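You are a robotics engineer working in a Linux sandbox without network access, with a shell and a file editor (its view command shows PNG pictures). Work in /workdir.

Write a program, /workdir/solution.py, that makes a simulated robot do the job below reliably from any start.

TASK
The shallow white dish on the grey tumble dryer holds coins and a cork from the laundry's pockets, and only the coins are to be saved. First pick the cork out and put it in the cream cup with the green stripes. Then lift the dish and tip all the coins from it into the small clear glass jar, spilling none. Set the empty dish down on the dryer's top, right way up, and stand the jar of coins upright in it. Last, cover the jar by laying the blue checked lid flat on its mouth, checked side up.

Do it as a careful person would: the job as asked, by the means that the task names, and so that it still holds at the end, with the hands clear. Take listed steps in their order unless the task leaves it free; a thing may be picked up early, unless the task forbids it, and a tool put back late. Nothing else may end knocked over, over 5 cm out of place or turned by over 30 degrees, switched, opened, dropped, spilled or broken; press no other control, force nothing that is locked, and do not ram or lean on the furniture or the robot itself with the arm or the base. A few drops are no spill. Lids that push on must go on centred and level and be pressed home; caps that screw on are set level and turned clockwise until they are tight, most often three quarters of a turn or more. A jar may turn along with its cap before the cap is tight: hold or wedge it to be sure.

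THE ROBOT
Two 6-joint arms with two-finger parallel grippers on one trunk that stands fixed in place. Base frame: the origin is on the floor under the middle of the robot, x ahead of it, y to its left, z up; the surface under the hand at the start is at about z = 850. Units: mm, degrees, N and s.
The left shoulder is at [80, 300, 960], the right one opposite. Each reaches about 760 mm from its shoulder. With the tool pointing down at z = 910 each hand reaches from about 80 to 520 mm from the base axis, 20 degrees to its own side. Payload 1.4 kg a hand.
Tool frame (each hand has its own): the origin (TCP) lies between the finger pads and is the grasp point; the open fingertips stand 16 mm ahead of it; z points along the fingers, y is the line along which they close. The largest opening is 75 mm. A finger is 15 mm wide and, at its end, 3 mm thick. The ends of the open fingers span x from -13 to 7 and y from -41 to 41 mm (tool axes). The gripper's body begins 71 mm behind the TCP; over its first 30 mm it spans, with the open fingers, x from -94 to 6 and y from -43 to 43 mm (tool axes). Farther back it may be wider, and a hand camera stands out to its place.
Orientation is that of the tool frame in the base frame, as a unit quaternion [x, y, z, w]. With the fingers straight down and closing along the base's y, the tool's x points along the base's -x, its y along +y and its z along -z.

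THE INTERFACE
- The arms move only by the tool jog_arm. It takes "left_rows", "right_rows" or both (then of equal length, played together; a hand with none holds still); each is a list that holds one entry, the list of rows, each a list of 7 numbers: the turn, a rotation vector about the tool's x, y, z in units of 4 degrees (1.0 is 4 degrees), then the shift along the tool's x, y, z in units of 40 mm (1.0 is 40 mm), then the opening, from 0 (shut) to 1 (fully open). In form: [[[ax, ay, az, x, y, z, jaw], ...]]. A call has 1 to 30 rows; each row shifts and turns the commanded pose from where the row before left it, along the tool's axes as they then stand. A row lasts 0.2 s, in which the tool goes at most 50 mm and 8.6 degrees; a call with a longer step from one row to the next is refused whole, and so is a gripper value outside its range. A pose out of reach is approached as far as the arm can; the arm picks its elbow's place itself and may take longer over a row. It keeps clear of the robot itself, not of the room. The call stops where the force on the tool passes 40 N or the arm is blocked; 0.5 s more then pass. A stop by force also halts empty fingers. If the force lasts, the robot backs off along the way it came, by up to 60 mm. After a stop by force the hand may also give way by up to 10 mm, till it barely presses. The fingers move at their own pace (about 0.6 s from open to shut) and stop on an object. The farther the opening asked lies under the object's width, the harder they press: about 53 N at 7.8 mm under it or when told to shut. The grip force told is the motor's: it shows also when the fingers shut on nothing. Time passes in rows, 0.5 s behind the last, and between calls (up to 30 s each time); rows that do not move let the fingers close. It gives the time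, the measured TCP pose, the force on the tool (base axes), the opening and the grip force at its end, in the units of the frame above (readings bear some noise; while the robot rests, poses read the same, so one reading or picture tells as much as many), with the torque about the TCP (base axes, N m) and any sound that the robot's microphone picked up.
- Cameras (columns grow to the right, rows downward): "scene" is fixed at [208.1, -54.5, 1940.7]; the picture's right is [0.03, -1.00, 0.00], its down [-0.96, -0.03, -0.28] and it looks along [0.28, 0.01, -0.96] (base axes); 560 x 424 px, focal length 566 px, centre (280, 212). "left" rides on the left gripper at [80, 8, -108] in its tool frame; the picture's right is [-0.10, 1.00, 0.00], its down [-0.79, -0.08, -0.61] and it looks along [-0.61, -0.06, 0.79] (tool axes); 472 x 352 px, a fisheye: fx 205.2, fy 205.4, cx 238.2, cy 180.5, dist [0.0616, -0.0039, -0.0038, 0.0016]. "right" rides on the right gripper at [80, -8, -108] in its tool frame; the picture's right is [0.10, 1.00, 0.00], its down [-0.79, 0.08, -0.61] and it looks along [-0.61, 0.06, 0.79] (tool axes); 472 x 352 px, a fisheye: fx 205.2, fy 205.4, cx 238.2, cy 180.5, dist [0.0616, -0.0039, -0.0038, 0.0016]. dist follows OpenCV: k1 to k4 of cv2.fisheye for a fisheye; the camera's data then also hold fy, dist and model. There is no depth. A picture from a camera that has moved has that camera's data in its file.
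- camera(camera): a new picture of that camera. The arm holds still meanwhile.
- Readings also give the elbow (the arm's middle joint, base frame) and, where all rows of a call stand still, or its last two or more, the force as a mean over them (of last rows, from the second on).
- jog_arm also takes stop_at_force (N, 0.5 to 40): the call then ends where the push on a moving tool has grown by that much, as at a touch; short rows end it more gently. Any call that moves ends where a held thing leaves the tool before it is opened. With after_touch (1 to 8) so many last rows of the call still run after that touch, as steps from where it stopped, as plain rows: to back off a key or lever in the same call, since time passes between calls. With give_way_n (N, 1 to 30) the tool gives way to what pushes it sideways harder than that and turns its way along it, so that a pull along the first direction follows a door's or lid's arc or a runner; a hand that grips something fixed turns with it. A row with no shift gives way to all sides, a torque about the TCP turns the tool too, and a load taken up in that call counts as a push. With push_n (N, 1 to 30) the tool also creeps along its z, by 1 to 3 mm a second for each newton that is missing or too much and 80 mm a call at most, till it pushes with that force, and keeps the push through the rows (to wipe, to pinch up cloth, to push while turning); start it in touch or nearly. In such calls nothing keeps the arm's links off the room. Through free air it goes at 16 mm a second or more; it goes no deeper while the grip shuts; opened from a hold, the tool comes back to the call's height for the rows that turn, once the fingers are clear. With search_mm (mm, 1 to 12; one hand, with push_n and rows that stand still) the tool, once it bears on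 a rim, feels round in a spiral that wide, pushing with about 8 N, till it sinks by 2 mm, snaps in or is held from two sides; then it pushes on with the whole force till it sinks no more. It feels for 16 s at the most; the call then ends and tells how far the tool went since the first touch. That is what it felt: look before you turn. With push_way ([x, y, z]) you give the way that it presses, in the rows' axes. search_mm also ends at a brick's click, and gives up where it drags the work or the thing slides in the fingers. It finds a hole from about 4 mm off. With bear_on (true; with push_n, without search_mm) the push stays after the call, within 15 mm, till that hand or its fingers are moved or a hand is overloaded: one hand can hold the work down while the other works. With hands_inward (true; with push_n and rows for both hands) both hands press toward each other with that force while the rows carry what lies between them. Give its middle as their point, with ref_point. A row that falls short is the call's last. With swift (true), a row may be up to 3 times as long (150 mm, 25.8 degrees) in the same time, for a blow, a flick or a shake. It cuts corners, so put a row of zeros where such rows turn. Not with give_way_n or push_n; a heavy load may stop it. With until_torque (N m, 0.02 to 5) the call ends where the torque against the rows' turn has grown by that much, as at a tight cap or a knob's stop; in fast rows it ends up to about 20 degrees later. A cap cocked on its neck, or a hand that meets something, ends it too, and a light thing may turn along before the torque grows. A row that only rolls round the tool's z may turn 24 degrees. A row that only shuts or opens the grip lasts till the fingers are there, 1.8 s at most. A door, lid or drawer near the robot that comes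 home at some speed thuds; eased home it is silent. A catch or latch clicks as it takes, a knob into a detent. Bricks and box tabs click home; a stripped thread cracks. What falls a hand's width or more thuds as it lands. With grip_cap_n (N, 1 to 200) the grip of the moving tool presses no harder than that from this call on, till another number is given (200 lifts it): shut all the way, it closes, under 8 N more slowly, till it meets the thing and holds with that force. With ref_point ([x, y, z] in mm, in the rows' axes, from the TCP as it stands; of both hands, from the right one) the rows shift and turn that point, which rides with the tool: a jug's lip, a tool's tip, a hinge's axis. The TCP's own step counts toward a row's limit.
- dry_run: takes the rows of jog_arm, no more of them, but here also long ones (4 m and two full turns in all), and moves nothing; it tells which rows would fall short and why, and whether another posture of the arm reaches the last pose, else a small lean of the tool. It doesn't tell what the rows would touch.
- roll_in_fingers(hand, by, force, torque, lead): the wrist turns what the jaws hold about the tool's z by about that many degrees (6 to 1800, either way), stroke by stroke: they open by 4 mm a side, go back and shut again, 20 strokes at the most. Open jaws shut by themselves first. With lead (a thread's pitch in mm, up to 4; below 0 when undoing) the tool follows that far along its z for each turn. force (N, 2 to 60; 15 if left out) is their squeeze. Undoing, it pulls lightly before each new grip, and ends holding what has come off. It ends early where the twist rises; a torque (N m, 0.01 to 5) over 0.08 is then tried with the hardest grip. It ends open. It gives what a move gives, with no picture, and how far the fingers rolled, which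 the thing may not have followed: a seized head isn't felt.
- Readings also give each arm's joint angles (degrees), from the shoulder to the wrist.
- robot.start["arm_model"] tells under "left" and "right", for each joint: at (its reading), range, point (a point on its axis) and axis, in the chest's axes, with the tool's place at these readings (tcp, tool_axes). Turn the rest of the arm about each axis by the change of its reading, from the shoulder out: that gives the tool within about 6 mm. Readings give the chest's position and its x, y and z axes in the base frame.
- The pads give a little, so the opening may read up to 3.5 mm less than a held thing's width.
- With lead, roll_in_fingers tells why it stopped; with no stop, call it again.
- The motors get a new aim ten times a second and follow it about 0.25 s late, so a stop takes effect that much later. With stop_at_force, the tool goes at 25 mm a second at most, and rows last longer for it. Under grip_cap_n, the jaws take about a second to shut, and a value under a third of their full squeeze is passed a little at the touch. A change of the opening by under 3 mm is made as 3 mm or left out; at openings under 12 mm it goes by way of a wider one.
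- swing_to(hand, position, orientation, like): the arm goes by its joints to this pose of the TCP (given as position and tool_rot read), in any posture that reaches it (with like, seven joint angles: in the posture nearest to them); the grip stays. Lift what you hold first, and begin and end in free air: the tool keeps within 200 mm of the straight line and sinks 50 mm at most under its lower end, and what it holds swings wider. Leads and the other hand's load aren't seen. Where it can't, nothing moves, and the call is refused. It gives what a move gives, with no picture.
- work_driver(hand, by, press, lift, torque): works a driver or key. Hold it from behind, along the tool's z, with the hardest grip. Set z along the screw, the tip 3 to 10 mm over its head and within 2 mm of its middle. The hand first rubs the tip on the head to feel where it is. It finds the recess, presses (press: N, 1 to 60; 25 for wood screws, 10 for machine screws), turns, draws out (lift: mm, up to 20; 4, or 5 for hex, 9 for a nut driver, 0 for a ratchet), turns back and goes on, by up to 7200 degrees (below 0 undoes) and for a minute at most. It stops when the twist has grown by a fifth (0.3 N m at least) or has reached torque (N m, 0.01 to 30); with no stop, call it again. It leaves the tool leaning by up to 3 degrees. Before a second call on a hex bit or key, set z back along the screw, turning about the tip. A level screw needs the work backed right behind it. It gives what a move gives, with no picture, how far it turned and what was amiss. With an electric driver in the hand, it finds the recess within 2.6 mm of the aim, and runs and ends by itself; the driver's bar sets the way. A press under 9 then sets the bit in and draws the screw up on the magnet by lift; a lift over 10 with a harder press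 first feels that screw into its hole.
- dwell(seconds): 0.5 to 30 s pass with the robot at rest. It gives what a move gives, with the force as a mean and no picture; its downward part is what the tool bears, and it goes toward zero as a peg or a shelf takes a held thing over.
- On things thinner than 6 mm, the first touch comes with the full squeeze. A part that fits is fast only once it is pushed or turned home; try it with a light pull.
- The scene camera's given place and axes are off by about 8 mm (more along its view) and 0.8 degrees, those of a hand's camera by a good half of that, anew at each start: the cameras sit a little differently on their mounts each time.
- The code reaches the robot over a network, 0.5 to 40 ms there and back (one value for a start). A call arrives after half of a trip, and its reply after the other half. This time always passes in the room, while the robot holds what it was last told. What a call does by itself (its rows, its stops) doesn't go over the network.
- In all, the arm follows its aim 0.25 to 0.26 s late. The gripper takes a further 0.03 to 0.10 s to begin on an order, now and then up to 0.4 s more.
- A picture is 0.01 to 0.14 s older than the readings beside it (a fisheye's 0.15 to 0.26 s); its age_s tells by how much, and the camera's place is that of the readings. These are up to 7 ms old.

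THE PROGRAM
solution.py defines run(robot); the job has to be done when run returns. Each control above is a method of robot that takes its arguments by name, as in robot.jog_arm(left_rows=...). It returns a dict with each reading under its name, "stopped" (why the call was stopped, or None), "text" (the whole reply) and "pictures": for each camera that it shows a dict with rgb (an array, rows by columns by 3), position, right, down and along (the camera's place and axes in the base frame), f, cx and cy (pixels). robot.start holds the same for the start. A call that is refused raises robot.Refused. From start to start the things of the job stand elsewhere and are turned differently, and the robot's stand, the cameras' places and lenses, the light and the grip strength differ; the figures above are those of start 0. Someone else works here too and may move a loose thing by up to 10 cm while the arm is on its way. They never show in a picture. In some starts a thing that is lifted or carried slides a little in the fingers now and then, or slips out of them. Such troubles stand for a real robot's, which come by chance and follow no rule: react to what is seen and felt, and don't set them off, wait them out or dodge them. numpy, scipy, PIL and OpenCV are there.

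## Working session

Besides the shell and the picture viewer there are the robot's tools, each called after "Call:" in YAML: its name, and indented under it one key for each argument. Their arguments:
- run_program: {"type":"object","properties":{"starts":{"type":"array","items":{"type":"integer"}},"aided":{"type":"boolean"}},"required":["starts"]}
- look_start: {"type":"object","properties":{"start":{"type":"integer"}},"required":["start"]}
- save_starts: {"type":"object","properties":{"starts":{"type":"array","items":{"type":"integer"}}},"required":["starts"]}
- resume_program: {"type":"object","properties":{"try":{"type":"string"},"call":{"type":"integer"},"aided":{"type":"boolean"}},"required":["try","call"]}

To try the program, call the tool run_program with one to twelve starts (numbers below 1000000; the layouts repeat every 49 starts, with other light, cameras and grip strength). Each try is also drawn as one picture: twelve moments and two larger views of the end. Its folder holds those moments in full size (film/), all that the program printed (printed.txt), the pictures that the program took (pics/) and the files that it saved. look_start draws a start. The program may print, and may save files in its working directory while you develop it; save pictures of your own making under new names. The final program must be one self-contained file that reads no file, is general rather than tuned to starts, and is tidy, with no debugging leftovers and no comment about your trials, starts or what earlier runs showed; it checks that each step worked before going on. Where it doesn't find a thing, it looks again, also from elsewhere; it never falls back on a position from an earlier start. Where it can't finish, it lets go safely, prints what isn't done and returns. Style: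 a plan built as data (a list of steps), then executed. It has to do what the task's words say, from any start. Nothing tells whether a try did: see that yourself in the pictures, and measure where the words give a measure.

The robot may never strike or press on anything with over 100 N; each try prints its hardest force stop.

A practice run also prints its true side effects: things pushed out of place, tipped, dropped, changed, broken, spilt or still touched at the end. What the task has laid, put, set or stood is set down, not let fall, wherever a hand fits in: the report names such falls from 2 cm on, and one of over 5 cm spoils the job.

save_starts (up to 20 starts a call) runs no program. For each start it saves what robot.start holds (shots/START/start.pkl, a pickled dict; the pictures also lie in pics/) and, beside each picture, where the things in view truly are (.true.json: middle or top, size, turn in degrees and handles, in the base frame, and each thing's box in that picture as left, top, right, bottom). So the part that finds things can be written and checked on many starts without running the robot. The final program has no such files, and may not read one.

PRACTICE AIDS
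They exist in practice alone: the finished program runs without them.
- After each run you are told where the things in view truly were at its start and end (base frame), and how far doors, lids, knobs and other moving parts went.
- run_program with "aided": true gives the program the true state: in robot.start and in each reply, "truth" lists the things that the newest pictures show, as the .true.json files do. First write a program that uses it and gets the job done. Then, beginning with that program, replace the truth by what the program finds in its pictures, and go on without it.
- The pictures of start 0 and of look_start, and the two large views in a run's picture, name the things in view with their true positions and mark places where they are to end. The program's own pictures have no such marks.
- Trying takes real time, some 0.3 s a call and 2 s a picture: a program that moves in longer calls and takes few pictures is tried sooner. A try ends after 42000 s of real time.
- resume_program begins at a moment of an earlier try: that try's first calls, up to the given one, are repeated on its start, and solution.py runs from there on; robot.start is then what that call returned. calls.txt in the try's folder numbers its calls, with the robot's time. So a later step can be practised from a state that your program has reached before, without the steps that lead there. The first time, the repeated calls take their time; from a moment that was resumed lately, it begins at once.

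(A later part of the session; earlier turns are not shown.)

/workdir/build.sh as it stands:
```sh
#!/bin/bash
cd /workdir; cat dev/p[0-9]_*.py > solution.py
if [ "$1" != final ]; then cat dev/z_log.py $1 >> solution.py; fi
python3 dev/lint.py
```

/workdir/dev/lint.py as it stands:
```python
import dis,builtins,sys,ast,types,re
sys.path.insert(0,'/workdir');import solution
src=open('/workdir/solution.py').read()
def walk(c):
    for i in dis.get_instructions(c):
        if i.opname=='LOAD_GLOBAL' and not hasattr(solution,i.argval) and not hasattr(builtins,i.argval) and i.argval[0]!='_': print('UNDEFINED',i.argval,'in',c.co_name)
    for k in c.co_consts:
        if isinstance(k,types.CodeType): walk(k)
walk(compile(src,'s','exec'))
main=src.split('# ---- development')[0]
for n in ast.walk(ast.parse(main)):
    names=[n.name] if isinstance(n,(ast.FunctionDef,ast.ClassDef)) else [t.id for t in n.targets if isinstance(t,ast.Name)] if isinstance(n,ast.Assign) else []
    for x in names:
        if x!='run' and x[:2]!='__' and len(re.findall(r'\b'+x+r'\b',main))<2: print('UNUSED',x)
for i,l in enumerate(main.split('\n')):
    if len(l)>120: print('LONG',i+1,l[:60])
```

```bash
cd /workdir && cat dev/p8_job.py
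```

```text
# ---------------------------------------------------------------- looking and moving about

LID_DEPTH = 2.5             # the lid's blue ends short of its edge, so it looks this much further off than it is


def camera_pose(picture):
    axes = np.array([picture['right'], picture['down'], picture['along']]).T
    return pose(Rotation.from_matrix(axes).as_matrix(), picture['position'])


def camera_mount(hand):
    """Where a hand's camera is meant to sit in its tool frame."""
    side = 1 if hand == 'left' else -1
    return camera_pose({'right': (-0.0975 * side, 0.9952, 0), 'down': (-0.7873, -0.077 * side, -0.6117),
                        'along': (-0.6087, -0.0597 * side, 0.7911), 'position': (80, 8 * side, -108.4)})


class Robot:
    """Both hands and all cameras: looks, finds things, and picks them up and puts them down."""

    def __init__(self, robot):
        self.robot, self.world = robot, World()
        self.hands = [Hand(name, robot, self.world) for name in HANDS]
        self.top = None
        self.wanted = ['cup', 'dish', 'lid', 'jar', 'cork']
        self.missing, self.handled, self.last_place, self.alarms = set(self.wanted), set(), {}, Counter()
        self.world.put('scene', camera_pose(robot.start['pictures']['scene']), spread(0.6, (6, 6, 12)))
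        for hand in self.hands:
            self.world.put(hand.name + ' eye', camera_mount(hand.name), spread(0.35, (3, 3.5, 5)), hand.name)

    @property
    def things(self):
        """The poses of all known things that no hand holds."""
        return {name: self.world[name] for name in PROFILE if name in self.world and not self.world.parent[name]}

    def holder(self, name):
        return next((hand for hand in self.hands if hand.load == name), None)

    def lose(self, name):
        if name in self.world:
            self.last_place[name] = self.world.at(name)
        self.world.forget(name)
        self.missing.add(name)

    def view(self, camera):
        """A fresh picture in which the robot's own parts are marked."""
        view = View(camera if camera == 'scene' else camera + ' eye',
                    self.robot.camera(camera=camera)['pictures'][camera])
        if camera == 'scene':
            view.blank_room()
        into = inverse(self.world[view.frame])
        for hand in self.hands:
            blocks = [apply(into @ hand.tool, block) for block in gripper_blocks(hand.width)]
            if hand.name != camera:
                blocks += [apply(into, block) for block in hand.arm.blocks(hand.read)]
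            for block in blocks:
                if hand.name == camera or block[:, 2].min() > 10:
                    view.blank(block)
        return view

    def grow_doubts(self):
        """Allow for all that may have changed since the last look."""
        for hand in self.hands:
            distance, angle = gap(hand.last_seen, hand.read)
            hand.last_seen = hand.read
            if distance + angle > 0.3:
                self.world.loosen(hand.name, spread(min(1.5, 0.3 + distance / 250 + angle / 70),
                                                    min(4.0, 0.8 + distance / 50 + angle / 30)))
                if hand.load:
                    self.world.loosen(hand.load, sliding(self.world.local[hand.load]))
        for name, frame in self.things.items():
            touched = any(clearance(apply(hand.tool, hand_points(round(hand.width, -1))), {name: frame}, False) < 8
                          for hand in self.hands)
            self.world.loosen(name, standing(3 if touched else 0.4) if lean(frame) < 5 else resting(frame, 3))

    def look(self, *cameras, sought=()):
        """Correct the world by new pictures; returns the views and the things seen in them.

        Where a hand's camera misses its load or a sought thing, the load or the hand may be further off.
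        """
        self.grow_doubts()
        world, views = self.world, [self.view(camera) for camera in cameras]
        fit, seen = world.matched(views)
        for hand, view in itertools.product(self.hands, views):
            if view.frame != hand.name + ' eye':
                continue
            if hand.load and fit.borne_out(seen, hand.load, view) < 0.7:
                slid = world.with_slide(view, hand.load, fit.borne_out(seen, hand.load, view))
                if slid:
                    world, (fit, seen) = slid, slid.matched(views)
            if not all(fit.borne_out(seen, name, view) for name in sought):
                looser = world.copy()
                looser.loosen(hand.name, spread(1.5, 5))
                looser, seen_looser = looser.matched(views)
                if all(looser.borne_out(seen_looser, name, view) for name in sought):
                    fit, seen = looser, seen_looser
        self.world.adopt(fit)
        return views, seen

    def watch(self, hand, *names, scene=False):
        """Look, and stop if one of these things is gone, unless that has twice proved a false alarm."""
        views, seen = self.look(hand.name, *['scene'] * scene, sought=names)
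        for name in names:
            if not self.world.borne_out(seen, name) and not scene:
                seen = seen + self.look('scene')[1]
            if not self.world.borne_out(seen, name) and self.alarms[name] < 2:
                self.alarms[name] += 1
                self.missing.add(name)
                raise Setback(f'the {name} is not where it was')
        return views

    def find(self, view, name):
        """Search a whole picture for a thing; tells whether it was found."""
        if self.top is None and name == 'jar' and self.things:
            self.top = find_top(self.world, view)
        region = np.array([(250, -600), (950, 600)])
        if self.top is not None:
            region = np.array([self.top[0] - (0, 60), (self.top[0, 0] + TOP_DEPTH, self.top[1, 1] + 60)])
        best = np.inf, None
        for seat in seats(name, name in self.handled):
            trial = self.world.copy()
            trial.forget(name)
            merit = search(trial, view, name, candidates(trial, view, name, seat, region))
            if merit and 1 - merit < best[0] - 0.05:
                best = 1 - merit, trial
            if best[0] < 0.25:
                break
        if best[1]:
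            if name in self.world and gap(self.world[name], best[1][name])[0] > 8:
                self.alarms[name] = 0
            self.world.adopt(best[1])
        return bool(best[1])

    def take_stock(self, camera):
        """Check on all things in one picture, and search it for those that are not where they were."""
        (view,), seen = self.look(camera)
        for name in self.wanted:
            if self.holder(name) or self.world.borne_out(seen, name):
                self.missing.discard(name)
            elif name == 'cork' and self.holder('dish'):
                continue
            elif name in self.missing or (camera == 'scene' and self.world.expected(view, name)[3] > 0.6):
                self.missing.add(name)
                if self.find(view, name):
                    self.missing.discard(name)
        return view

    def viewpoints(self, needed):
        """Cameras to look through in turn; the arms move between them to open up new views."""
        yield 'scene'
        yield from (hand.name for hand in self.hands if not self.parked(hand))
        self.clear_hands()
        yield 'scene'
        places = {**self.last_place, **{name: frame[:3, 3] for name, frame in self.things.items()}}
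        places.setdefault('cork', places.get('dish'))
        middle = 0.0 if self.top is None else self.top[:, 1].mean()
        likely = [places[name] for name in needed if name in self.missing and places.get(name) is not None]
        for place in likely + [np.array([x, middle + y, TOP]) for x in (780, 480) for y in (-130, 130)]:
            hand = min(self.hands, key=lambda each: np.linalg.norm(place - each.arm.base))
            out = np.clip(np.linalg.norm((place - hand.arm.base)[:2]) - 120, 340, 540)
            self.travel(hand, self.aloft(hand, hand.arm.bearing(place), out, 52))
            yield hand.name
            self.park(hand)

    def survey(self, *needed):
        for camera in self.viewpoints(needed):
            self.take_stock(camera)
            lost = [name for name in needed if name in self.missing]
            if not lost:
                return
        raise Setback(f'the {lost[0]} was not found')

    def bulk(self, hand, tool):
        """Points all over a hand and its load at this pose."""
        points = hand_points(round(hand.width, -1))
        if hand.load:
            points = np.vstack([points, apply(self.world.local[hand.load], thing_points(hand.load))])
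        return apply(tool, points)

    def room(self, hand, tool):
        """How far a hand and its load would be from the top and all other things."""
        points = self.bulk(hand, tool)
        return min(clearance(points, self.things), points[:, 2].min() - TOP)

    def clear_of_things(self, hand, tool):
        """The lowest pose above this one from which the hand can travel."""
        poses = [lifted(hand, tool, by) for by in range(0, 130, 10)]
        return next((each for each in poses if self.room(hand, each) >= 20), poses[-1])

    def confirm_free(self, hand, tool, *besides, ease=-1.0):
        """Stop if, by what is known now, a pose is out of reach or another thing is in its way."""
        if hand.ease(tool) < ease or clearance(self.bulk(hand, tool), without(self.things, *besides), False) < 0:
            raise Setback(f'the place chosen for the {hand.name} hand does not do any more')

    def travel(self, hand, goal):
        """Go up, across and down to a pose, no higher than it takes to keep clear."""
        ends = [self.clear_of_things(hand, end) for end in (hand.tool, goal)]
        for height in min(end[2, 3] for end in ends) + np.arange(0, 260, 20):
            first, last = (lifted(hand, end, max(0, height - end[2, 3])) for end in ends)
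            across = hand.sweep(first, last, 18 if hand.load else 30)
            if min(self.room(hand, tool) for tool in across) > 16:
                path = between(hand.tool, first, 12, 4) + across + between(last, goal, 12, 4)
                return hand.follow(path, sag=hand.load in ('dish', 'jar'))
        raise Setback(f'there is no free way for the {hand.name} hand')

    @staticmethod
    def aloft(hand, bearing=None, out=330, pitch=65):
        """A pose high over the top, so far out along a bearing; without one, off to the hand's own side."""
        yaw = 40 * np.sign(hand.arm.base[1]) if bearing is None else bearing
        return hand.as_true(pose(aim(yaw, pitch), hand.arm.base + out * level(yaw) + (TOP + 150) * UP))

    def parked(self, hand):
        return gap(hand.tool, self.aloft(hand))[0] < 30

    def park(self, hand):
        if not self.parked(hand):
            self.travel(hand, self.aloft(hand))

    def clear_hands(self):
        for hand in self.hands:
            if hand.load:
                self.set_aside(hand)
            self.park(hand)

    def home_in(self, hand, goal, *names, within=1.5, scene=False):
        """Look and correct until the hand is at goal(), which follows what is seen."""
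        for _ in range(3):
            hand.settle(goal(), within)
            self.watch(hand, *names, scene=scene)
            if hand.error(goal()) < 2 * within:
                return hand.settle(goal(), within, 2)
        if hand.error(goal()) > 3 * within:
            raise Setback(f'the {hand.name} hand does not get to its place')

    def pick_up(self, name, grip):
        hand, world = grip.hand, self.world

        def goal(up=0, back=0):
            return lifted(hand, shifted(grip.tool, world.at(name) - back * grip.tool[:3, 2]), up)

        self.handled.add(name)
        self.park(next(other for other in self.hands if other is not hand))
        far, near = {'dish': ((30, 35), (0, 28)), 'jar': ((70, 0), (45, 0))}.get(name, ((60, 0), (22, 0)))
        hand.jaw, planned_ease = max(38, OPENING[name]), hand.ease(goal())
        self.travel(hand, goal(*far))
        self.watch(hand, name)
        self.take_stock('scene')
        self.confirm_free(hand, goal(), name, ease=min(planned_ease - 2.5, SPARE))
        self.home_in(hand, lambda: goal(*near), name, within=2.0)
        if name == 'dish':
            hand.move(goal(0, 11), 5)
            hand.open(OPENING[name])
        self.home_in(hand, goal, *[name] * (name != 'jar'))
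        if name == 'coin':
            hand.move(lifted(hand, hand.tool, -14), 3)
        hand.shut(GRIP_FORCE[name])
        if not hand.grips(name):
            self.missing.add(name)
            raise Setback(f'the fingers missed the {name}')
        for rider in riders(self.things, name):
            self.lose(rider)
        held, lying = inverse(hand.tool) @ world[name], lean(world[name]) > 45
        doubt = spread(5, 3) if lying or name == 'dish' else spread(2, 1.5)
        world.put(name, squared(held) if lying else held, doubt, hand.name)
        hand.load = name
        hand.move(lifted(hand, hand.tool, 35 if name == 'dish' else 25), 5)
        self.look(hand.name)
        return hand

    def put_down(self, hand, goal, *targets, hover=25):
        """Carry the load to goal(), which follows what is seen, let go and draw back."""
        name, world = hand.load, self.world
        self.travel(hand, self.clear_of_things(hand, lifted(hand, goal(), hover + 10)))
        self.watch(hand, *targets[:1], scene=True)
        self.take_stock('scene')
        self.confirm_free(hand, goal(), *targets)
        self.home_in(hand, lambda: lifted(hand, goal(), hover), *targets[:1], within=2.0)
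        hand.move(lifted(hand, goal(), 7), 4)
        self.look(hand.name)
        height = np.inf
        while goal()[2, 3] + 2 < hand.tool[2, 3] < height - 1:
            height = hand.tool[2, 3]
            hand.move(lifted(hand, goal(), -1), 3)
        foot = (*world.at(name)[:2], (goal() @ world.local[name])[2, 3])
        hand.open(hand.width + (OPEN if name in ('jar', 'lid') else 12))
        hand.load = None
        world.put(name, pose(at=foot), standing(3))
        for target in targets:
            world.loosen(target, standing(2))
        if name == 'dish':
            hand.move(shifted(hand.tool, -30 * hand.tool[:3, 2]), 5, sag=0)
        hand.move(lifted(hand, hand.tool, 55), 8, sag=0)
        return self.look(hand.name)

    def stand(self, hand, foot, *targets):
        """Stand the load upright with its foot at foot(), which follows what is seen."""
        name = hand.load
        yaw = set_down_heading(hand, name, self.world.local[name], foot(), without(self.things, *targets))[1]
        if yaw is None:
            self.set_aside(hand)
            raise Setback(f'the {name} has to be taken anew')
        beyond = LID_DEPTH * (name == 'lid') * level(yaw)
        self.put_down(hand, lambda: upright(self.world.local[name], yaw, foot() + beyond), *targets)

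    def set_aside(self, hand, drawback=None):
        """Stand the load on a free spot of the top, near by unless drawback(spot) speaks against it."""
        name, things, best = hand.load, self.things, (np.inf, None)
        astray = [things[other][:3, 3] for other in self.missing if other in things]
        spots = [(cost + np.linalg.norm(spot - self.world.at(name)) / 40
                  + 50 * any(np.linalg.norm(spot - at) < 160 + RADIUS[name] for at in astray), spot)
                 for cost, spot in free_spots(self.top, things, RADIUS[name])]
        for cost, spot in sorted(spots, key=lambda item: item[0]):
            if cost < best[0]:
                effort, yaw = set_down_heading(hand, name, self.world.local[name], spot, things)
                if cost + effort < best[0]:
                    best = cheapest([best, (cost + effort + (drawback(spot) if drawback else 0), (spot, yaw))])
        if best[1] is None:
            raise Setback(f'there is no free spot for the {name}')
        spot, yaw = best[1]
        self.put_down(hand, lambda: upright(self.world.local[name], yaw, spot))

    def recover(self):
        """After a setback: feel what the hands still hold, and bring them out into free air."""
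        for hand in self.hands:
            if self.parked(hand):
                continue
            load, hand.load = hand.load, None
            hand.play([hand.told] * 5)
            if load and hand.grips(load):
                hand.load = load
            elif load:
                self.lose(load)
            if not hand.load:
                hand.open(hand.width + 12)
                if self.room(hand, hand.tool) < 15 and abs(hand.tool[2, 1]) > 0.5:
                    hand.move(shifted(hand.tool, -28 * hand.tool[:3, 2]), 5, sag=0)
            hand.move(self.clear_of_things(hand, lifted(hand, hand.tool, 10 if hand.load else 50)), 6, sag=0)

    def release(self):
        """Lower whatever the hands hold until it sinks no more, and leave it there."""
        for hand in self.hands:
            if hand.load:
                height = np.inf
                while TOP + 25 < hand.tool[2, 3] < height - 2:
                    height = hand.tool[2, 3]
                    hand.move(lifted(hand, hand.tool, -10), 3)
                self.lose(hand.load)
                hand.load = None
                hand.open(hand.width + 12)
```

```bash
cd /workdir && cat dev/p9_steps.py
```

```text
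# ---------------------------------------------------------------- the steps and their checks

HALT_COST = {**dict.fromkeys(PROFILE, 25), 'dish': 45}


def get_ready(bot):
    """Raise the hands, learn from the fingers how their cameras sit, and find all things."""
    for hand in bot.hands:
        if not bot.parked(hand):
            hand.move(lifted(hand, hand.tool, max(0, TOP + 120 - hand.tool[2, 3])), 25)
            hand.move(bot.aloft(hand, 0, 330), 20)
            bot.world.adopt(bot.world.fitted([(bot.view(hand.name), hand.name)])[0])
            bot.park(hand)
    bot.survey(*bot.wanted)


def all_found(bot):
    return not bot.missing


def take(bot, name, plan, *movable):
    """Pick a thing up by the grip that plan(things) gives; if none is good, first shift a movable thing."""
    if bot.holder(name):
        return bot.holder(name)
    cost, grip = plan(bot.things)
    best = cost, None
    for other in movable:
        if best[0] > HALT_COST[other] + 35:
            detour, halt = plan_halt(bot.hands, bot.top, other, bot.things, plan)
            best = cheapest([best, (detour + HALT_COST[other], halt)])
    halt = best[1]
    if halt:
        bot.stand(bot.pick_up(halt.name, halt.grip), lambda: halt.spot)
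        bot.survey(halt.name, name)
        grip = plan(bot.things)[1]
    if grip is None:
        raise Setback(f'no hand can bring the {name} to its place')
    return bot.pick_up(name, grip)


def move_cork(bot):
    world = bot.world
    if 'cork' not in world and cork_in_cup(bot):
        return
    bot.survey('cork', 'cup')
    hand = take(bot, 'cork', partial(plan_cork, bot.hands), 'cork', 'dish')

    def lowest():
        tool = into_cup(hand, world.local['cork'], bot.things)[1]
        if tool is None:
            bot.set_aside(hand)
            raise Setback('the cork has to be taken anew')
        return lambda: shifted(tool, world.at('cup'))

    bot.travel(hand, bot.clear_of_things(hand, lowest()()))
    bot.watch(hand, 'cup')
    bot.put_down(hand, lowest(), 'cup', hover=30)


def cork_in_cup(bot):
    """The cork shows in the cup or, since the cup's wall may hide it, left the hand there and is nowhere else."""
    def over_cup(place):
        return np.linalg.norm((place - bot.world.at('cup'))[:2]) < RADIUS['cup']

    bot.lose('cork')
    bot.clear_hands()
    view = bot.look('scene')[0][0]
    if warm_share(bot.world, view, 'cup') < 0.04:
        if not over_cup(bot.world.at('cork') if bot.find(view, 'cork') else bot.last_place['cork']):
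            return False
    bot.world.forget('cork')
    bot.wanted = [name for name in bot.wanted if name != 'cork']
    return True


def coins_in(bot, views):
    return [coin for view in views for coin in find_coins(bot.world, view) or []]


def heap(coins):
    """The middle of the coins on the dish's floor."""
    return np.mean(coins, axis=0) * (1, 1, 0) if coins else np.zeros(3)


def tip_coins(bot):
    world = bot.world
    bot.survey('dish', 'jar')
    coins = world['dish'][:3, :3] @ heap(coins_in(bot, [bot.view('scene')]))
    hand = take(bot, 'dish', lambda things: plan_pour(bot.hands, things, coins), 'jar')
    coins = heap(coins_in(bot, bot.look(hand.name, 'scene')[0]))
    pour = best_pour(hand, world.local['dish'], bot.things, coins)[1]
    if pour is None:
        bot.set_aside(hand)
        raise Setback('the dish has to be taken anew')
    lanes = [-RADIUS['coin'], RADIUS['coin']]

    def tipped(tilt, up=0.0, back=0.0):
        aside = np.clip(min(lanes) + max(lanes), -7, 7)
        return pouring(pour, tilt, world.at('jar'), (-back, -aside, up)) @ inverse(world.local['dish'])

    def look_at_coins(tilt):
        seen = coins_in(bot, bot.watch(hand, *['jar'] * (tilt < 85), scene=True))
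        if tilt < 85:
            lanes.extend(coin @ level(pour.lip + 90) for coin in seen if coin @ level(pour.lip) > 5)
        return seen

    bot.travel(hand, tipped(0, 5, 45))
    bot.watch(hand, 'jar', scene=True)
    bot.take_stock('scene')
    for tilt in (20, 45, 70, 95, FULL_TILT - 5):
        bot.confirm_free(hand, tipped(tilt), 'jar')
    try:
        hand.follow([tipped(tilt, 8, 38 - tilt) for tilt in np.linspace(0, 38, 30)])
        look_at_coins(38)
        bot.home_in(hand, lambda: tipped(44), 'jar', within=2.0, scene=True)
        for tilt in TILTS:
            if hand.ease(tipped(tilt)) < 0.5 or headroom(tipped(tilt), 10) < 4:
                break
            hand.move(tipped(tilt), 2)
            hand.settle(tipped(tilt), 2.5, 2)
            if not look_at_coins(tilt) and tilt >= FULL_TILT:
                break
    finally:
        if hand.grips('dish'):
            reached = lean(world['dish'])
            hand.follow([tipped(tilt, min(15, reached - tilt), (reached - tilt) / 3)
                         for tilt in np.linspace(reached, 0, 30)])


def coins_in_jar(bot):
    """The dish shows empty, and the jar shows coins."""
    views = bot.look(bot.holder('dish').name, 'scene')[0]
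    return not coins_in(bot, views) and any(warm_share(bot.world, view, 'jar') > 0.03 for view in views)


def set_dish_down(bot):
    def drawback(spot):
        things = {**bot.things, 'dish': pose(at=spot)}
        return (min(100, transfer(bot.hands, 'jar', things, spot + FLOOR * UP)[0])
                + min(100, transfer(bot.hands, 'lid', without(things, 'jar'), spot + HEIGHT['jar'] * UP)[0]))

    bot.take_stock('scene')
    if bot.holder('dish'):
        bot.set_aside(bot.holder('dish'), drawback)


def dish_stands(bot):
    bot.survey('dish')
    return not bot.holder('dish')


def stack(name, onto, bot):
    def foot():
        return bot.world.at(onto) + RESTS[name, onto] * UP

    bot.survey(name, onto)
    hand = take(bot, name, lambda things: transfer(bot.hands, name, things, foot(), [onto]), name)
    bot.stand(hand, foot, onto)


def no_stray_coin(bot):
    """With the hands out of the way, no coin shows on the top."""
    bot.clear_hands()
    bot.world.forget('coin')
    bot.missing.discard('coin')
    place = stray_coin(bot.world, bot.take_stock('scene'), bot.top)
    if place is not None:
        bot.world.put('coin', pose(at=place), standing(2))
    return place is None


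def save_stray_coins(bot):
    """Lay any coins that have jumped out back into the dish, and tip them into the jar like the others."""
    for _ in range(ATTEMPTS):
        if not bot.holder('coin') and no_stray_coin(bot):
            break
        print('A coin has been spilt.')
        stack('coin', 'dish', bot)
        bot.world.forget('coin')
    if 'coin' in bot.handled:
        carry_out(bot, TIPPING)


def stacked(name, onto, within, bot):
    """With the hands out of the way, one thing shows level and centred on the other."""
    bot.clear_hands()
    bot.survey(name)
    offset = bot.world.at(name) - bot.world.at(onto)
    return np.linalg.norm(offset[:2]) < within and abs(offset[2] - RESTS[name, onto]) < 5


# ---------------------------------------------------------------- the plan

Step = namedtuple('Step', 'words act check')
ATTEMPTS = 6

TIPPING = [
    Step('tip the coins into the jar', tip_coins, coins_in_jar),
    Step('set the empty dish down', set_dish_down, dish_stands),
]
PLAN = [
    Step('find the dish, the cork, the cup, the jar and the lid', get_ready, all_found),
    Step('put the cork in the cup', move_cork, cork_in_cup),
    *TIPPING,
    Step('leave no coin on the top', save_stray_coins, no_stray_coin),
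    Step('stand the jar in the dish', partial(stack, 'jar', 'dish'), partial(stacked, 'jar', 'dish', 12)),
    Step('lay the lid on the jar', partial(stack, 'lid', 'jar'), partial(stacked, 'lid', 'jar', 7)),
]


class Unfinished(Exception):
    """Carries the step that could not be done."""


def succeeds(bot, step, again):
    """Try a step once; tells whether its check holds."""
    try:
        if again:
            bot.recover()
        step.act(bot)
        if step.check(bot):
            return True
        print(f'The check failed: {step.words}.')
    except Setback as setback:
        print(f'Setback: {setback}.')
    return False


def carry_out(bot, steps):
    for step in steps:
        bot.alarms.clear()
        if not any(succeeds(bot, step, attempt > 0) for attempt in range(ATTEMPTS)):
            raise Unfinished(step)


def let_go(bot):
    for act in (bot.recover, bot.clear_hands, bot.release, bot.recover, bot.clear_hands):
        try:
            act()
        except Setback as setback:
            print(f'Setback while letting go: {setback}.')


def run(robot):
    bot = Robot(robot)
    try:
        carry_out(bot, PLAN)
        print('All steps are done.')
    except Unfinished as unfinished:
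        let_go(bot)
        print('Not done: ' + '; '.join(step.words for step in PLAN[PLAN.index(*unfinished.args):]) + '.')
```

```bash
cd /workdir && sed -i '/global _MERIT/d' dev/p5_search.py && ./build.sh && grep -n "_MERIT" solution.py; cat dev/z_log.py
```

```text
# ---- development logging
import pickle as _pk, sys as _sys, traceback as _tb
_LOG = []
_S = {'n': 0, 'truth': None, 't': 0, 'pics': []}
_NAMES = {'trinket dish': 'dish', 'yoghurt jar': 'jar', 'spare jam lid': 'lid', 'cork': 'cork', 'rinsed cider cup': 'cup'}
def _where():
    return '>'.join(f.name for f in _tb.extract_stack() if f.filename == _where.__code__.co_filename and f.name[0] not in '_<' and f.name not in ('run', 'watch', 'play', 'follow', 'execute', 'call', 'carry_out'))
class _Proxy:
    def __init__(s, r): s._r = r; s.start = r.start; s.Refused = r.Refused
    def __getattr__(s, k):
        def call(**kw):
            _S['n'] += 1
            r = getattr(s._r, k)(**kw)
            _S['truth'] = r.get('truth')
            if k == 'camera': _S['pics'].append(r['pictures'][kw['camera']])
            else:
                _S['t'] = r.get('time_s'); h = 'left' if 'left_rows' in kw else 'right'
                extra = [l for l in r['text'].split('\n') if not l.startswith(('left_', 'right_', 'chest', 'time', 'stops so far')) and 'joints allow' not in l]
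                _LOG.append(dict(kind='jog', n=_S['n'], where=_where(), hand=h, rows=kw.get(h + '_rows'), reply={a: b for a, b in r.items() if a != 'text'}))
                if extra: print(('#' if extra[0].startswith('heard') and len(extra) == 1 and 'tip_coins>' in _where() and 'take' not in _where() else '') + f"  !! #{_S['n']} {_where()}", extra)
            return r
        return call
_look = Robot.look
def _look2(self, *cams, **kw):
    _S['pics'] = []
    before = self.world.copy(); last_seen = [h.last_seen for h in self.hands]
    views, seen = _look(self, *cams, **kw)
    w = self.world
    _LOG.append(dict(kind='look', n=_S['n'], where=_where(), cams=cams, pics=list(_S['pics']), truth=_S['truth'], before=before.__dict__, after=w.copy().__dict__,
                     read=[h.read for h in self.hands], last_seen=last_seen, loads=[h.load for h in self.hands], top=self.top, extra=dict(wanted=list(self.wanted), missing=set(self.missing)), ways=[h.ways for h in self.hands], seen=[(views.index(s.view), s.name, w.support(s)) for s in seen]))
    o = f"#{_S['n']} {_S['t']}s {_where()} " + ' '.join(f"{s.view.frame[0]}:{s.name}{w.support(s):.2f}" for s in seen)
    for h in self.hands:
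        if h.name in cams: o += f" | dp {(h.tool[:3,3]-h.read[:3,3]).round(1)} dr {turn_vector(h.read[:3,:3].T@h.tool[:3,:3]).round(1)} w {h.width}"
    for t in _S['truth'] or []:
        n = _NAMES.get(t['name'])
        if n in w and n != 'cup': o += f" {n}{np.int32(np.round(apply(w[n], (0, 0, HEIGHT[n] / 2)) - t['centre']))}" + (f"t{lean(w[n]):.0f}/{t['tilt']}" if w.parent[n] else '')
    print(o)
    return views, seen
Robot.look = _look2
_init = Setback.__init__
def _init2(self, *a):
    _init(self, *a); print(f"  !! setback #{_S['n']} {_where()}:", a)
Setback.__init__ = _init2
_run = run
def run(robot):
    robot = _Proxy(robot)
    try: _run(robot)
    except Exception: print('!! CRASH', _tb.format_exc()[-700:])
    finally:
        _pk.dump((dict(robot.start), _LOG), open('log.pkl', 'wb'))
_lines = []
_print = print
def print(*a):
    s = ' '.join(map(str, a))
    open('trace.txt', 'a').write(s + '\n')
    if not s.startswith('#'): _print(s[:400] if 'CRASH' not in s else s)
```

Call:
run_program:
  starts: [113,102,104,107,110,116]
  aided: true

```text
start 113: the program ran to its end; ended at 277 s after 253 calls; force stops 0; side effects: none; picture: runs/033_start113/film.png
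truly, at the start (base frame, mm): cork middle [595.0, -202.0, 878.0], turned -90.0 degrees; rinsed cider cup middle [633.0, -70.0, 879.0], turned 116.0 degrees; trinket dish middle [583.0, -220.0, 862.0], turned -90.0 degrees; yoghurt jar middle [447.0, -36.0, 884.0], turned 119.0 degrees; coin middle [577.0, -234.0, 863.0], turned -170.0 degrees; coin middle [599.0, -236.0, 861.0], turned -51.0 degrees; tumble dryer top top [635.0, -50.0, 850.0], turned -90.0 degrees; spare jam lid middle [474.0, 78.0, 855.0], turned -92.0 degrees; tumble dryer start button middle [344.0, -305.0, 760.0], slid to -0.0 (shut 0.0, open 2.0); washing machine start button middle [354.0, 345.0, 760.0], slid to -0.0 (shut 0.0, open 2.0); tumble dryer power button middle [344.0, -200.0, 760.0], slid to -0.0 (shut 0.0, open 2.0); tumble dryer water tank middle [418.0, 138.0, 768.0], slid to 0.0 (shut 0.0, open 200.0); washing machine power button middle [354.0, 450.0, 760.0], slid to -0.0 (shut 0.0, open 2.0); tumble dryer program dial middle [336.0, -45.0, 776.0], turned to 0.0 degrees (shut 0.0, open 315.0); washing machine program dial middle [346.0, 605.0, 776.0], turned to 0.0 degrees (shut 0.0, open 315.0); guest towel middle [620.0, 600.0, 861.0], its own corners [[404.0, 726.0, 853.0], [405.0, 718.0, 859.0], [402.0, 713.0, 864.0], [420.0, 720.0, 870.0]], 26% lying open
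truly, at the end (base frame, mm): cork middle [641.0, -80.0, 874.0], turned -121.0 degrees; rinsed cider cup middle [633.0, -70.0, 879.0], turned 116.0 degrees; trinket dish middle [478.0, -185.0, 862.0], turned -64.0 degrees; yoghurt jar middle [479.0, -187.0, 892.0], turned 100.0 degrees; coin middle [484.0, -178.0, 863.0], turned -132.0 degrees; coin middle [488.0, -182.0, 866.0], turned -129.0 degrees; tumble dryer top top [635.0, -50.0, 850.0], turned -90.0 degrees; spare jam lid middle [480.0, -187.0, 931.0], turned -119.0 degrees; washing machine program dial middle [346.0, 605.0, 776.0], turned to 0.0 degrees (shut 0.0, open 315.0); washing machine power button middle [354.0, 450.0, 760.0], slid to -0.0 (shut 0.0, open 2.0); washing machine start button middle [354.0, 345.0, 760.0], slid to -0.0 (shut 0.0, open 2.0); tumble dryer start button middle [344.0, -305.0, 760.0], slid to -0.0 (shut 0.0, open 2.0); guest towel middle [620.0, 600.0, 861.0], its own corners [[404.0, 726.0, 853.0], [405.0, 718.0, 859.0], [402.0, 713.0, 864.0], [420.0, 720.0, 870.0]], 26% lying open; washing machine soap drawer middle [437.0, 786.0, 770.0], slid to 0.0 (shut 0.0, open 200.0)
truly, parts that move: tumble dryer start button slides from 0 (shut) to 2 (open) mm: -0 at the start, -0 to -0 on the way, -0 at the end; washing machine start button slides from 0 (shut) to 2 (open) mm: -0 at the start, -0 to -0 on the way, -0 at the end; tumble dryer power button slides from 0 (shut) to 2 (open) mm: -0 at the start, -0 to -0 on the way, -0 at the end; tumble dryer water tank slides from 0 (shut) to 200 (open) mm: 0 at the start, 0 to 0 on the way, 0 at the end; washing machine power button slides from 0 (shut) to 2 (open) mm: -0 at the start, -0 to -0 on the way, -0 at the end; tumble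 dryer program dial turns from 0 (shut) to 315 (open) degrees: 0 at the start, 0 to 0 on the way, 0 at the end; washing machine program dial turns from 0 (shut) to 315 (open) degrees: 0 at the start, 0 to 0 on the way, 0 at the end; washing machine soap drawer slides from 0 (shut) to 200 (open) mm: 0 at the start, 0 to 0 on the way, 0 at the end
All steps are done.

start 102: the program ran to its end; ended at 273 s after 250 calls; force stops 0; side effects: none; picture: runs/033_start102/film.png
truly, at the start (base frame, mm): cork middle [529.0, -152.0, 878.0], turned -90.0 degrees; rinsed cider cup middle [655.0, -72.0, 879.0], turned 17.0 degrees; trinket dish middle [517.0, -170.0, 862.0], turned -90.0 degrees; yoghurt jar middle [478.0, -25.0, 884.0], turned 180.0 degrees; coin middle [511.0, -184.0, 863.0], turned -170.0 degrees; coin middle [533.0, -186.0, 861.0], turned -51.0 degrees; tumble dryer top top [635.0, 0.0, 850.0], turned -90.0 degrees; spare jam lid middle [502.0, 118.0, 855.0], turned 35.0 degrees; tumble dryer start button middle [344.0, -255.0, 760.0], slid to -0.0 (shut 0.0, open 2.0); tumble dryer water tank middle [418.0, 188.0, 768.0], slid to 0.0 (shut 0.0, open 200.0); washing machine start button middle [354.0, 395.0, 760.0], slid to -0.0 (shut 0.0, open 2.0); tumble dryer power button middle [344.0, -150.0, 760.0], slid to -0.0 (shut 0.0, open 2.0); washing machine power button middle [354.0, 500.0, 760.0], slid to -0.0 (shut 0.0, open 2.0); tumble dryer program dial middle [336.0, 5.0, 776.0], turned to 0.0 degrees (shut 0.0, open 315.0); washing machine program dial middle [346.0, 655.0, 776.0], turned to 0.0 degrees (shut 0.0, open 315.0); guest towel middle [620.0, 650.0, 861.0], its own corners [[404.0, 776.0, 853.0], [405.0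, 768.0, 859.0], [402.0, 763.0, 864.0], [420.0, 770.0, 870.0]], 26% lying open
truly, at the end (base frame, mm): cork middle [649.0, -75.0, 874.0], turned -132.0 degrees; rinsed cider cup middle [655.0, -72.0, 879.0], turned 17.0 degrees; trinket dish middle [445.0, -185.0, 862.0], turned -91.0 degrees; yoghurt jar middle [446.0, -185.0, 892.0], turned 167.0 degrees; coin middle [438.0, -189.0, 863.0], turned 141.0 degrees; coin middle [438.0, -190.0, 867.0], turned -120.0 degrees; tumble dryer top top [635.0, 0.0, 850.0], turned -90.0 degrees; spare jam lid middle [445.0, -186.0, 931.0], turned 8.0 degrees; washing machine power button middle [354.0, 500.0, 760.0], slid to -0.0 (shut 0.0, open 2.0); washing machine start button middle [354.0, 395.0, 760.0], slid to -0.0 (shut 0.0, open 2.0); washing machine program dial middle [346.0, 655.0, 776.0], turned to 0.0 degrees (shut 0.0, open 315.0); tumble dryer start button middle [344.0, -255.0, 760.0], slid to -0.0 (shut 0.0, open 2.0); guest towel middle [620.0, 650.0, 861.0], its own corners [[404.0, 776.0, 853.0], [405.0, 768.0, 859.0], [402.0, 763.0, 864.0], [420.0, 770.0, 870.0]], 26% lying open; tumble dryer water tank middle [418.0, 188.0, 768.0], slid to 0.0 (shut 0.0, open 200.0); washing machine soap drawer middle [437.0, 836.0, 770.0], slid to 0.0 (shut 0.0, open 200.0); tumble dryer power button middle [344.0, -150.0, 760.0], slid to -0.0 (shut 0.0, open 2.0)
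truly, parts that move: tumble dryer start button slides from 0 (shut) to 2 (open) mm: -0 at the start, -0 to -0 on the way, -0 at the end; tumble dryer water tank slides from 0 (shut) to 200 (open) mm: 0 at the start, 0 to 0 on the way, 0 at the end; washing machine start button slides from 0 (shut) to 2 (open) mm: -0 at the start, -0 to -0 on the way, -0 at the end; tumble dryer power button slides from 0 (shut) to 2 (open) mm: -0 at the start, -0 to -0 on the way, -0 at the end; washing machine power button slides from 0 (shut) to 2 (open) mm: -0 at the start, -0 to -0 on the way, -0 at the end; tumble dryer program dial turns from 0 (shut) to 315 (open) degrees: 0 at the start, 0 to 0 on the way, 0 at the end; washing machine program dial turns from 0 (shut) to 315 (open) degrees: 0 at the start, 0 to 0 on the way, 0 at the end; washing machine soap drawer slides from 0 (shut) to 200 (open) mm: 0 at the start, 0 to 0 on the way, 0 at the end
All steps are done.

start 104: the program ran to its end; ended at 286 s after 251 calls; force stops 0; side effects: none; picture: runs/033_start104/film.png
truly, at the start (base frame, mm): cork middle [489.0, -102.0, 878.0], turned -90.0 degrees; rinsed cider cup middle [592.0, 31.0, 879.0], turned 0.0 degrees; trinket dish middle [477.0, -120.0, 862.0], turned -90.0 degrees; yoghurt jar middle [419.0, 81.0, 884.0], turned -69.0 degrees; coin middle [471.0, -134.0, 863.0], turned -170.0 degrees; coin middle [493.0, -136.0, 861.0], turned -51.0 degrees; coin middle [471.0, -135.0, 860.0], turned -90.0 degrees; tumble dryer top top [635.0, 50.0, 850.0], turned -90.0 degrees; spare jam lid middle [576.0, 242.0, 855.0], turned 166.0 degrees; tumble dryer water tank middle [418.0, 238.0, 768.0], slid to 0.0 (shut 0.0, open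 200.0); tumble dryer start button middle [344.0, -205.0, 760.0], slid to -0.0 (shut 0.0, open 2.0); washing machine start button middle [354.0, 445.0, 760.0], slid to -0.0 (shut 0.0, open 2.0); tumble dryer power button middle [344.0, -100.0, 760.0], slid to -0.0 (shut 0.0, open 2.0); tumble dryer program dial middle [336.0, 55.0, 776.0], turned to 0.0 degrees (shut 0.0, open 315.0); washing machine power button middle [354.0, 550.0, 760.0], slid to -0.0 (shut 0.0, open 2.0); washing machine program dial middle [346.0, 705.0, 776.0], turned to 0.0 degrees (shut 0.0, open 315.0)
truly, at the end (base frame, mm): cork middle [587.0, 34.0, 874.0], turned -103.0 degrees; rinsed cider cup middle [592.0, 31.0, 879.0], turned 0.0 degrees; trinket dish middle [443.0, -103.0, 862.0], turned -49.0 degrees; yoghurt jar middle [444.0, -103.0, 892.0], turned -87.0 degrees; coin middle [447.0, -97.0, 863.0], turned 23.0 degrees; coin middle [454.0, -103.0, 867.0], turned -97.0 degrees; coin middle [447.0, -108.0, 865.0], turned -63.0 degrees; tumble dryer top top [635.0, 50.0, 850.0], turned -90.0 degrees; spare jam lid middle [443.0, -103.0, 931.0], turned 128.0 degrees; tumble dryer water tank middle [418.0, 238.0, 768.0], slid to 0.0 (shut 0.0, open 200.0); guest towel middle [620.0, 700.0, 861.0], its own corners [[404.0, 826.0, 853.0], [405.0, 818.0, 859.0], [402.0, 813.0, 864.0], [420.0, 820.0, 870.0]], 26% lying open
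truly, parts that move: tumble dryer water tank slides from 0 (shut) to 200 (open) mm: 0 at the start, 0 to 0 on the way, 0 at the end; tumble dryer start button slides from 0 (shut) to 2 (open) mm: -0 at the start, -0 to -0 on the way, -0 at the end; washing machine start button slides from 0 (shut) to 2 (open) mm: -0 at the start, -0 to -0 on the way, -0 at the end; tumble dryer power button slides from 0 (shut) to 2 (open) mm: -0 at the start, -0 to -0 on the way, -0 at the end; tumble dryer program dial turns from 0 (shut) to 315 (open) degrees: 0 at the start, 0 to 0 on the way, 0 at the end; washing machine power button slides from 0 (shut) to 2 (open) mm: -0 at the start, -0 to -0 on the way, -0 at the end; washing machine program dial turns from 0 (shut) to 315 (open) degrees: 0 at the start, 0 to 0 on the way, 0 at the end
All steps are done.

start 107: the program ran to its end; ended at 356 s after 288 calls; force stops 0; side effects: none; picture: runs/033_start107/film.png
truly, at the start (base frame, mm): cork middle [679.0, -152.0, 878.0], turned -90.0 degrees; rinsed cider cup middle [778.0, 11.0, 879.0], turned 60.0 degrees; trinket dish middle [667.0, -170.0, 862.0], turned -90.0 degrees; yoghurt jar middle [594.0, -9.0, 884.0], turned 35.0 degrees; coin middle [661.0, -184.0, 863.0], turned -170.0 degrees; coin middle [683.0, -186.0, 861.0], turned -51.0 degrees; tumble dryer top top [585.0, 0.0, 850.0], turned -90.0 degrees; spare jam lid middle [615.0, 246.0, 855.0], turned -161.0 degrees; tumble dryer water tank middle [368.0, 188.0, 768.0], slid to 0.0 (shut 0.0, open 200.0); tumble dryer program dial middle [286.0, 5.0, 776.0], turned to 0.0 degrees (shut 0.0, open 315.0); guest towel middle [570.0, 650.0, 861.0], its own corners [[354.0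, 776.0, 853.0], [355.0, 768.0, 859.0], [352.0, 763.0, 864.0], [370.0, 770.0, 870.0]], 26% lying open
truly, at the end (base frame, mm): cork middle [763.0, -2.0, 874.0], turned -121.0 degrees; rinsed cider cup middle [777.0, 11.0, 879.0], turned 60.0 degrees; trinket dish middle [496.0, 118.0, 862.0], turned -60.0 degrees; yoghurt jar middle [496.0, 117.0, 892.0], turned 46.0 degrees; coin middle [487.0, 115.0, 863.0], turned 141.0 degrees; coin middle [504.0, 124.0, 866.0], turned -33.0 degrees; coin middle [494.0, 121.0, 866.0], turned 162.0 degrees; tumble dryer top top [585.0, 0.0, 850.0], turned -90.0 degrees; spare jam lid middle [496.0, 118.0, 931.0], turned -179.0 degrees; guest towel middle [570.0, 650.0, 861.0], its own corners [[354.0, 776.0, 853.0], [355.0, 768.0, 859.0], [352.0, 763.0, 864.0], [370.0, 770.0, 870.0]], 26% lying open; tumble dryer water tank middle [368.0, 188.0, 768.0], slid to 0.0 (shut 0.0, open 200.0)
truly, parts that move: tumble dryer water tank slides from 0 (shut) to 200 (open) mm: 0 at the start, 0 to 0 on the way, 0 at the end; tumble dryer program dial turns from 0 (shut) to 315 (open) degrees: 0 at the start, 0 to 0 on the way, 0 at the end; washing machine start button slides from 0 (shut) to 2 (open) mm: -0 at the start, -0 to -0 on the way, -0 at the end; washing machine power button slides from 0 (shut) to 2 (open) mm: -0 at the start, -0 to -0 on the way, -0 at the end; tumble dryer start button slides from 0 (shut) to 2 (open) mm: -0 at the start, -0 to -0 on the way, -0 at the end; tumble dryer power button slides from 0 (shut) to 2 (open) mm: -0 at the start, -0 to -0 on the way, -0 at the end
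  !! #191 succeeds>stack>stand>put_down>travel ['stopped in row 6 (left hand): the held thing left the tool; the commanded pose is now the measured one']
  !! setback #191 succeeds>stack>stand>put_down>travel: ('the jar slipped out of the fingers',)
Setback: the jar slipped out of the fingers.
All steps are done.

start 110: the program ran to its end; ended at 277 s after 256 calls; force stops 0; side effects: none; picture: runs/033_start110/film.png
truly, at the start (base frame, mm): cork middle [512.0, 128.0, 878.0], turned -90.0 degrees; rinsed cider cup middle [754.0, 292.0, 879.0], turned 128.0 degrees; trinket dish middle [500.0, 110.0, 862.0], turned -90.0 degrees; yoghurt jar middle [354.0, 207.0, 884.0], turned -171.0 degrees; coin middle [494.0, 96.0, 863.0], turned -170.0 degrees; coin middle [516.0, 94.0, 861.0], turned -51.0 degrees; coin middle [494.0, 95.0, 860.0], turned -90.0 degrees; tumble dryer top top [585.0, 200.0, 850.0], turned -90.0 degrees; spare jam lid middle [438.0, 377.0, 855.0], turned -145.0 degrees; tumble dryer water tank middle [368.0, 388.0, 768.0], slid to 0.0 (shut 0.0, open 200.0); tumble dryer program dial middle [286.0, 205.0, 776.0], turned to 0.0 degrees (shut 0.0, open 315.0); plug middle [829.0, -330.0, 873.0], turned -90.0 degrees
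truly, at the end (base frame, mm): cork middle [751.0, 287.0, 874.0], turned -122.0 degrees; rinsed cider cup middle [754.0, 292.0, 879.0], turned 128.0 degrees; trinket dish middle [396.0, 44.0, 862.0], turned -71.0 degrees; yoghurt jar middle [395.0, 43.0, 892.0], turned 167.0 degrees; coin middle [384.0, 45.0, 863.0], turned -136.0 degrees; coin middle [393.0, 32.0, 865.0], turned -68.0 degrees; coin middle [405.0, 50.0, 871.0], turned 176.0 degrees; tumble dryer top top [585.0, 200.0, 850.0], turned -90.0 degrees; spare jam lid middle [393.0, 43.0, 931.0], turned 167.0 degrees; tumble dryer water tank middle [368.0, 388.0, 768.0], slid to 0.0 (shut 0.0, open 200.0); tumble dryer program dial middle [286.0, 205.0, 776.0], turned to 0.0 degrees (shut 0.0, open 315.0)
truly, parts that move: tumble dryer water tank slides from 0 (shut) to 200 (open) mm: 0 at the start, 0 to 0 on the way, 0 at the end; tumble dryer program dial turns from 0 (shut) to 315 (open) degrees: 0 at the start, 0 to 0 on the way, 0 at the end; tumble dryer start button slides from 0 (shut) to 2 (open) mm: -0 at the start, -0 to -0 on the way, -0 at the end; tumble dryer power button slides from 0 (shut) to 2 (open) mm: -0 at the start, -0 to -0 on the way, -0 at the end; washing machine start button slides from 0 (shut) to 2 (open) mm: -0 at the start, -0 to -0 on the way, -0 at the end; washing machine program dial turns from 0 (shut) to 315 (open) degrees: 0 at the start, 0 to 0 on the way, 0 at the end
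All steps are done.

start 116: the program ran to its end; ended at 304 s after 273 calls; force stops 0; side effects: none; picture: runs/033_start116/film.png
truly, at the start (base frame, mm): cork middle [566.0, -152.0, 878.0], turned -90.0 degrees; rinsed cider cup middle [700.0, -82.0, 879.0], turned -132.0 degrees; trinket dish middle [554.0, -170.0, 862.0], turned -90.0 degrees; yoghurt jar middle [527.0, -56.0, 884.0], turned -19.0 degrees; coin middle [548.0, -184.0, 863.0], turned -170.0 degrees; coin middle [570.0, -186.0, 861.0], turned -51.0 degrees; tumble dryer top top [585.0, 0.0, 850.0], turned -90.0 degrees; spare jam lid middle [507.0, 198.0, 855.0], turned 162.0 degrees; tumble dryer water tank middle [368.0, 188.0, 768.0], slid to 0.0 (shut 0.0, open 200.0); tumble dryer program dial middle [286.0, 5.0, 776.0], turned to 0.0 degrees (shut 0.0, open 315.0); guest towel middle [570.0, 650.0, 861.0], its own corners [[354.0, 776.0, 853.0], [355.0, 768.0, 859.0], [352.0, 763.0, 864.0], [370.0, 770.0, 870.0]], 26% lying open
truly, at the end (base frame, mm): cork middle [717.0, -69.0, 874.0], turned -131.0 degrees; rinsed cider cup middle [700.0, -82.0, 879.0], turned -132.0 degrees; trinket dish middle [396.0, 21.0, 862.0], turned -41.0 degrees; yoghurt jar middle [400.0, 27.0, 892.0], turned -3.0 degrees; coin middle [406.0, 33.0, 863.0], turned 25.0 degrees; coin middle [405.0, 18.0, 865.0], turned 9.0 degrees; coin middle [393.0, 35.0, 866.0], turned -127.0 degrees; tumble dryer top top [585.0, 0.0, 850.0], turned -90.0 degrees; spare jam lid middle [402.0, 27.0, 931.0], turned 138.0 degrees; guest towel middle [570.0, 650.0, 861.0], its own corners [[354.0, 776.0, 853.0], [355.0, 768.0, 859.0], [352.0, 763.0, 864.0], [370.0, 770.0, 870.0]], 26%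 lying open; tumble dryer water tank middle [368.0, 188.0, 768.0], slid to 0.0 (shut 0.0, open 200.0)
truly, parts that move: tumble dryer water tank slides from 0 (shut) to 200 (open) mm: 0 at the start, 0 to 0 on the way, 0 at the end; tumble dryer program dial turns from 0 (shut) to 315 (open) degrees: 0 at the start, 0 to 0 on the way, 0 at the end; washing machine start button slides from 0 (shut) to 2 (open) mm: -0 at the start, -0 to -0 on the way, -0 at the end; washing machine power button slides from 0 (shut) to 2 (open) mm: -0 at the start, -0 to -0 on the way, -0 at the end; tumble dryer start button slides from 0 (shut) to 2 (open) mm: -0 at the start, -0 to -0 on the way, -0 at the end; tumble dryer power button slides from 0 (shut) to 2 (open) mm: -0 at the start, -0 to -0 on the way, -0 at the end; washing machine program dial turns from 0 (shut) to 315 (open) degrees: 0 at the start, 0 to 0 on the way, 0 at the end; washing machine soap drawer slides from 0 (shut) to 200 (open) mm: 0 at the start, 0 to 0 on the way, 0 at the end
All steps are done.
```

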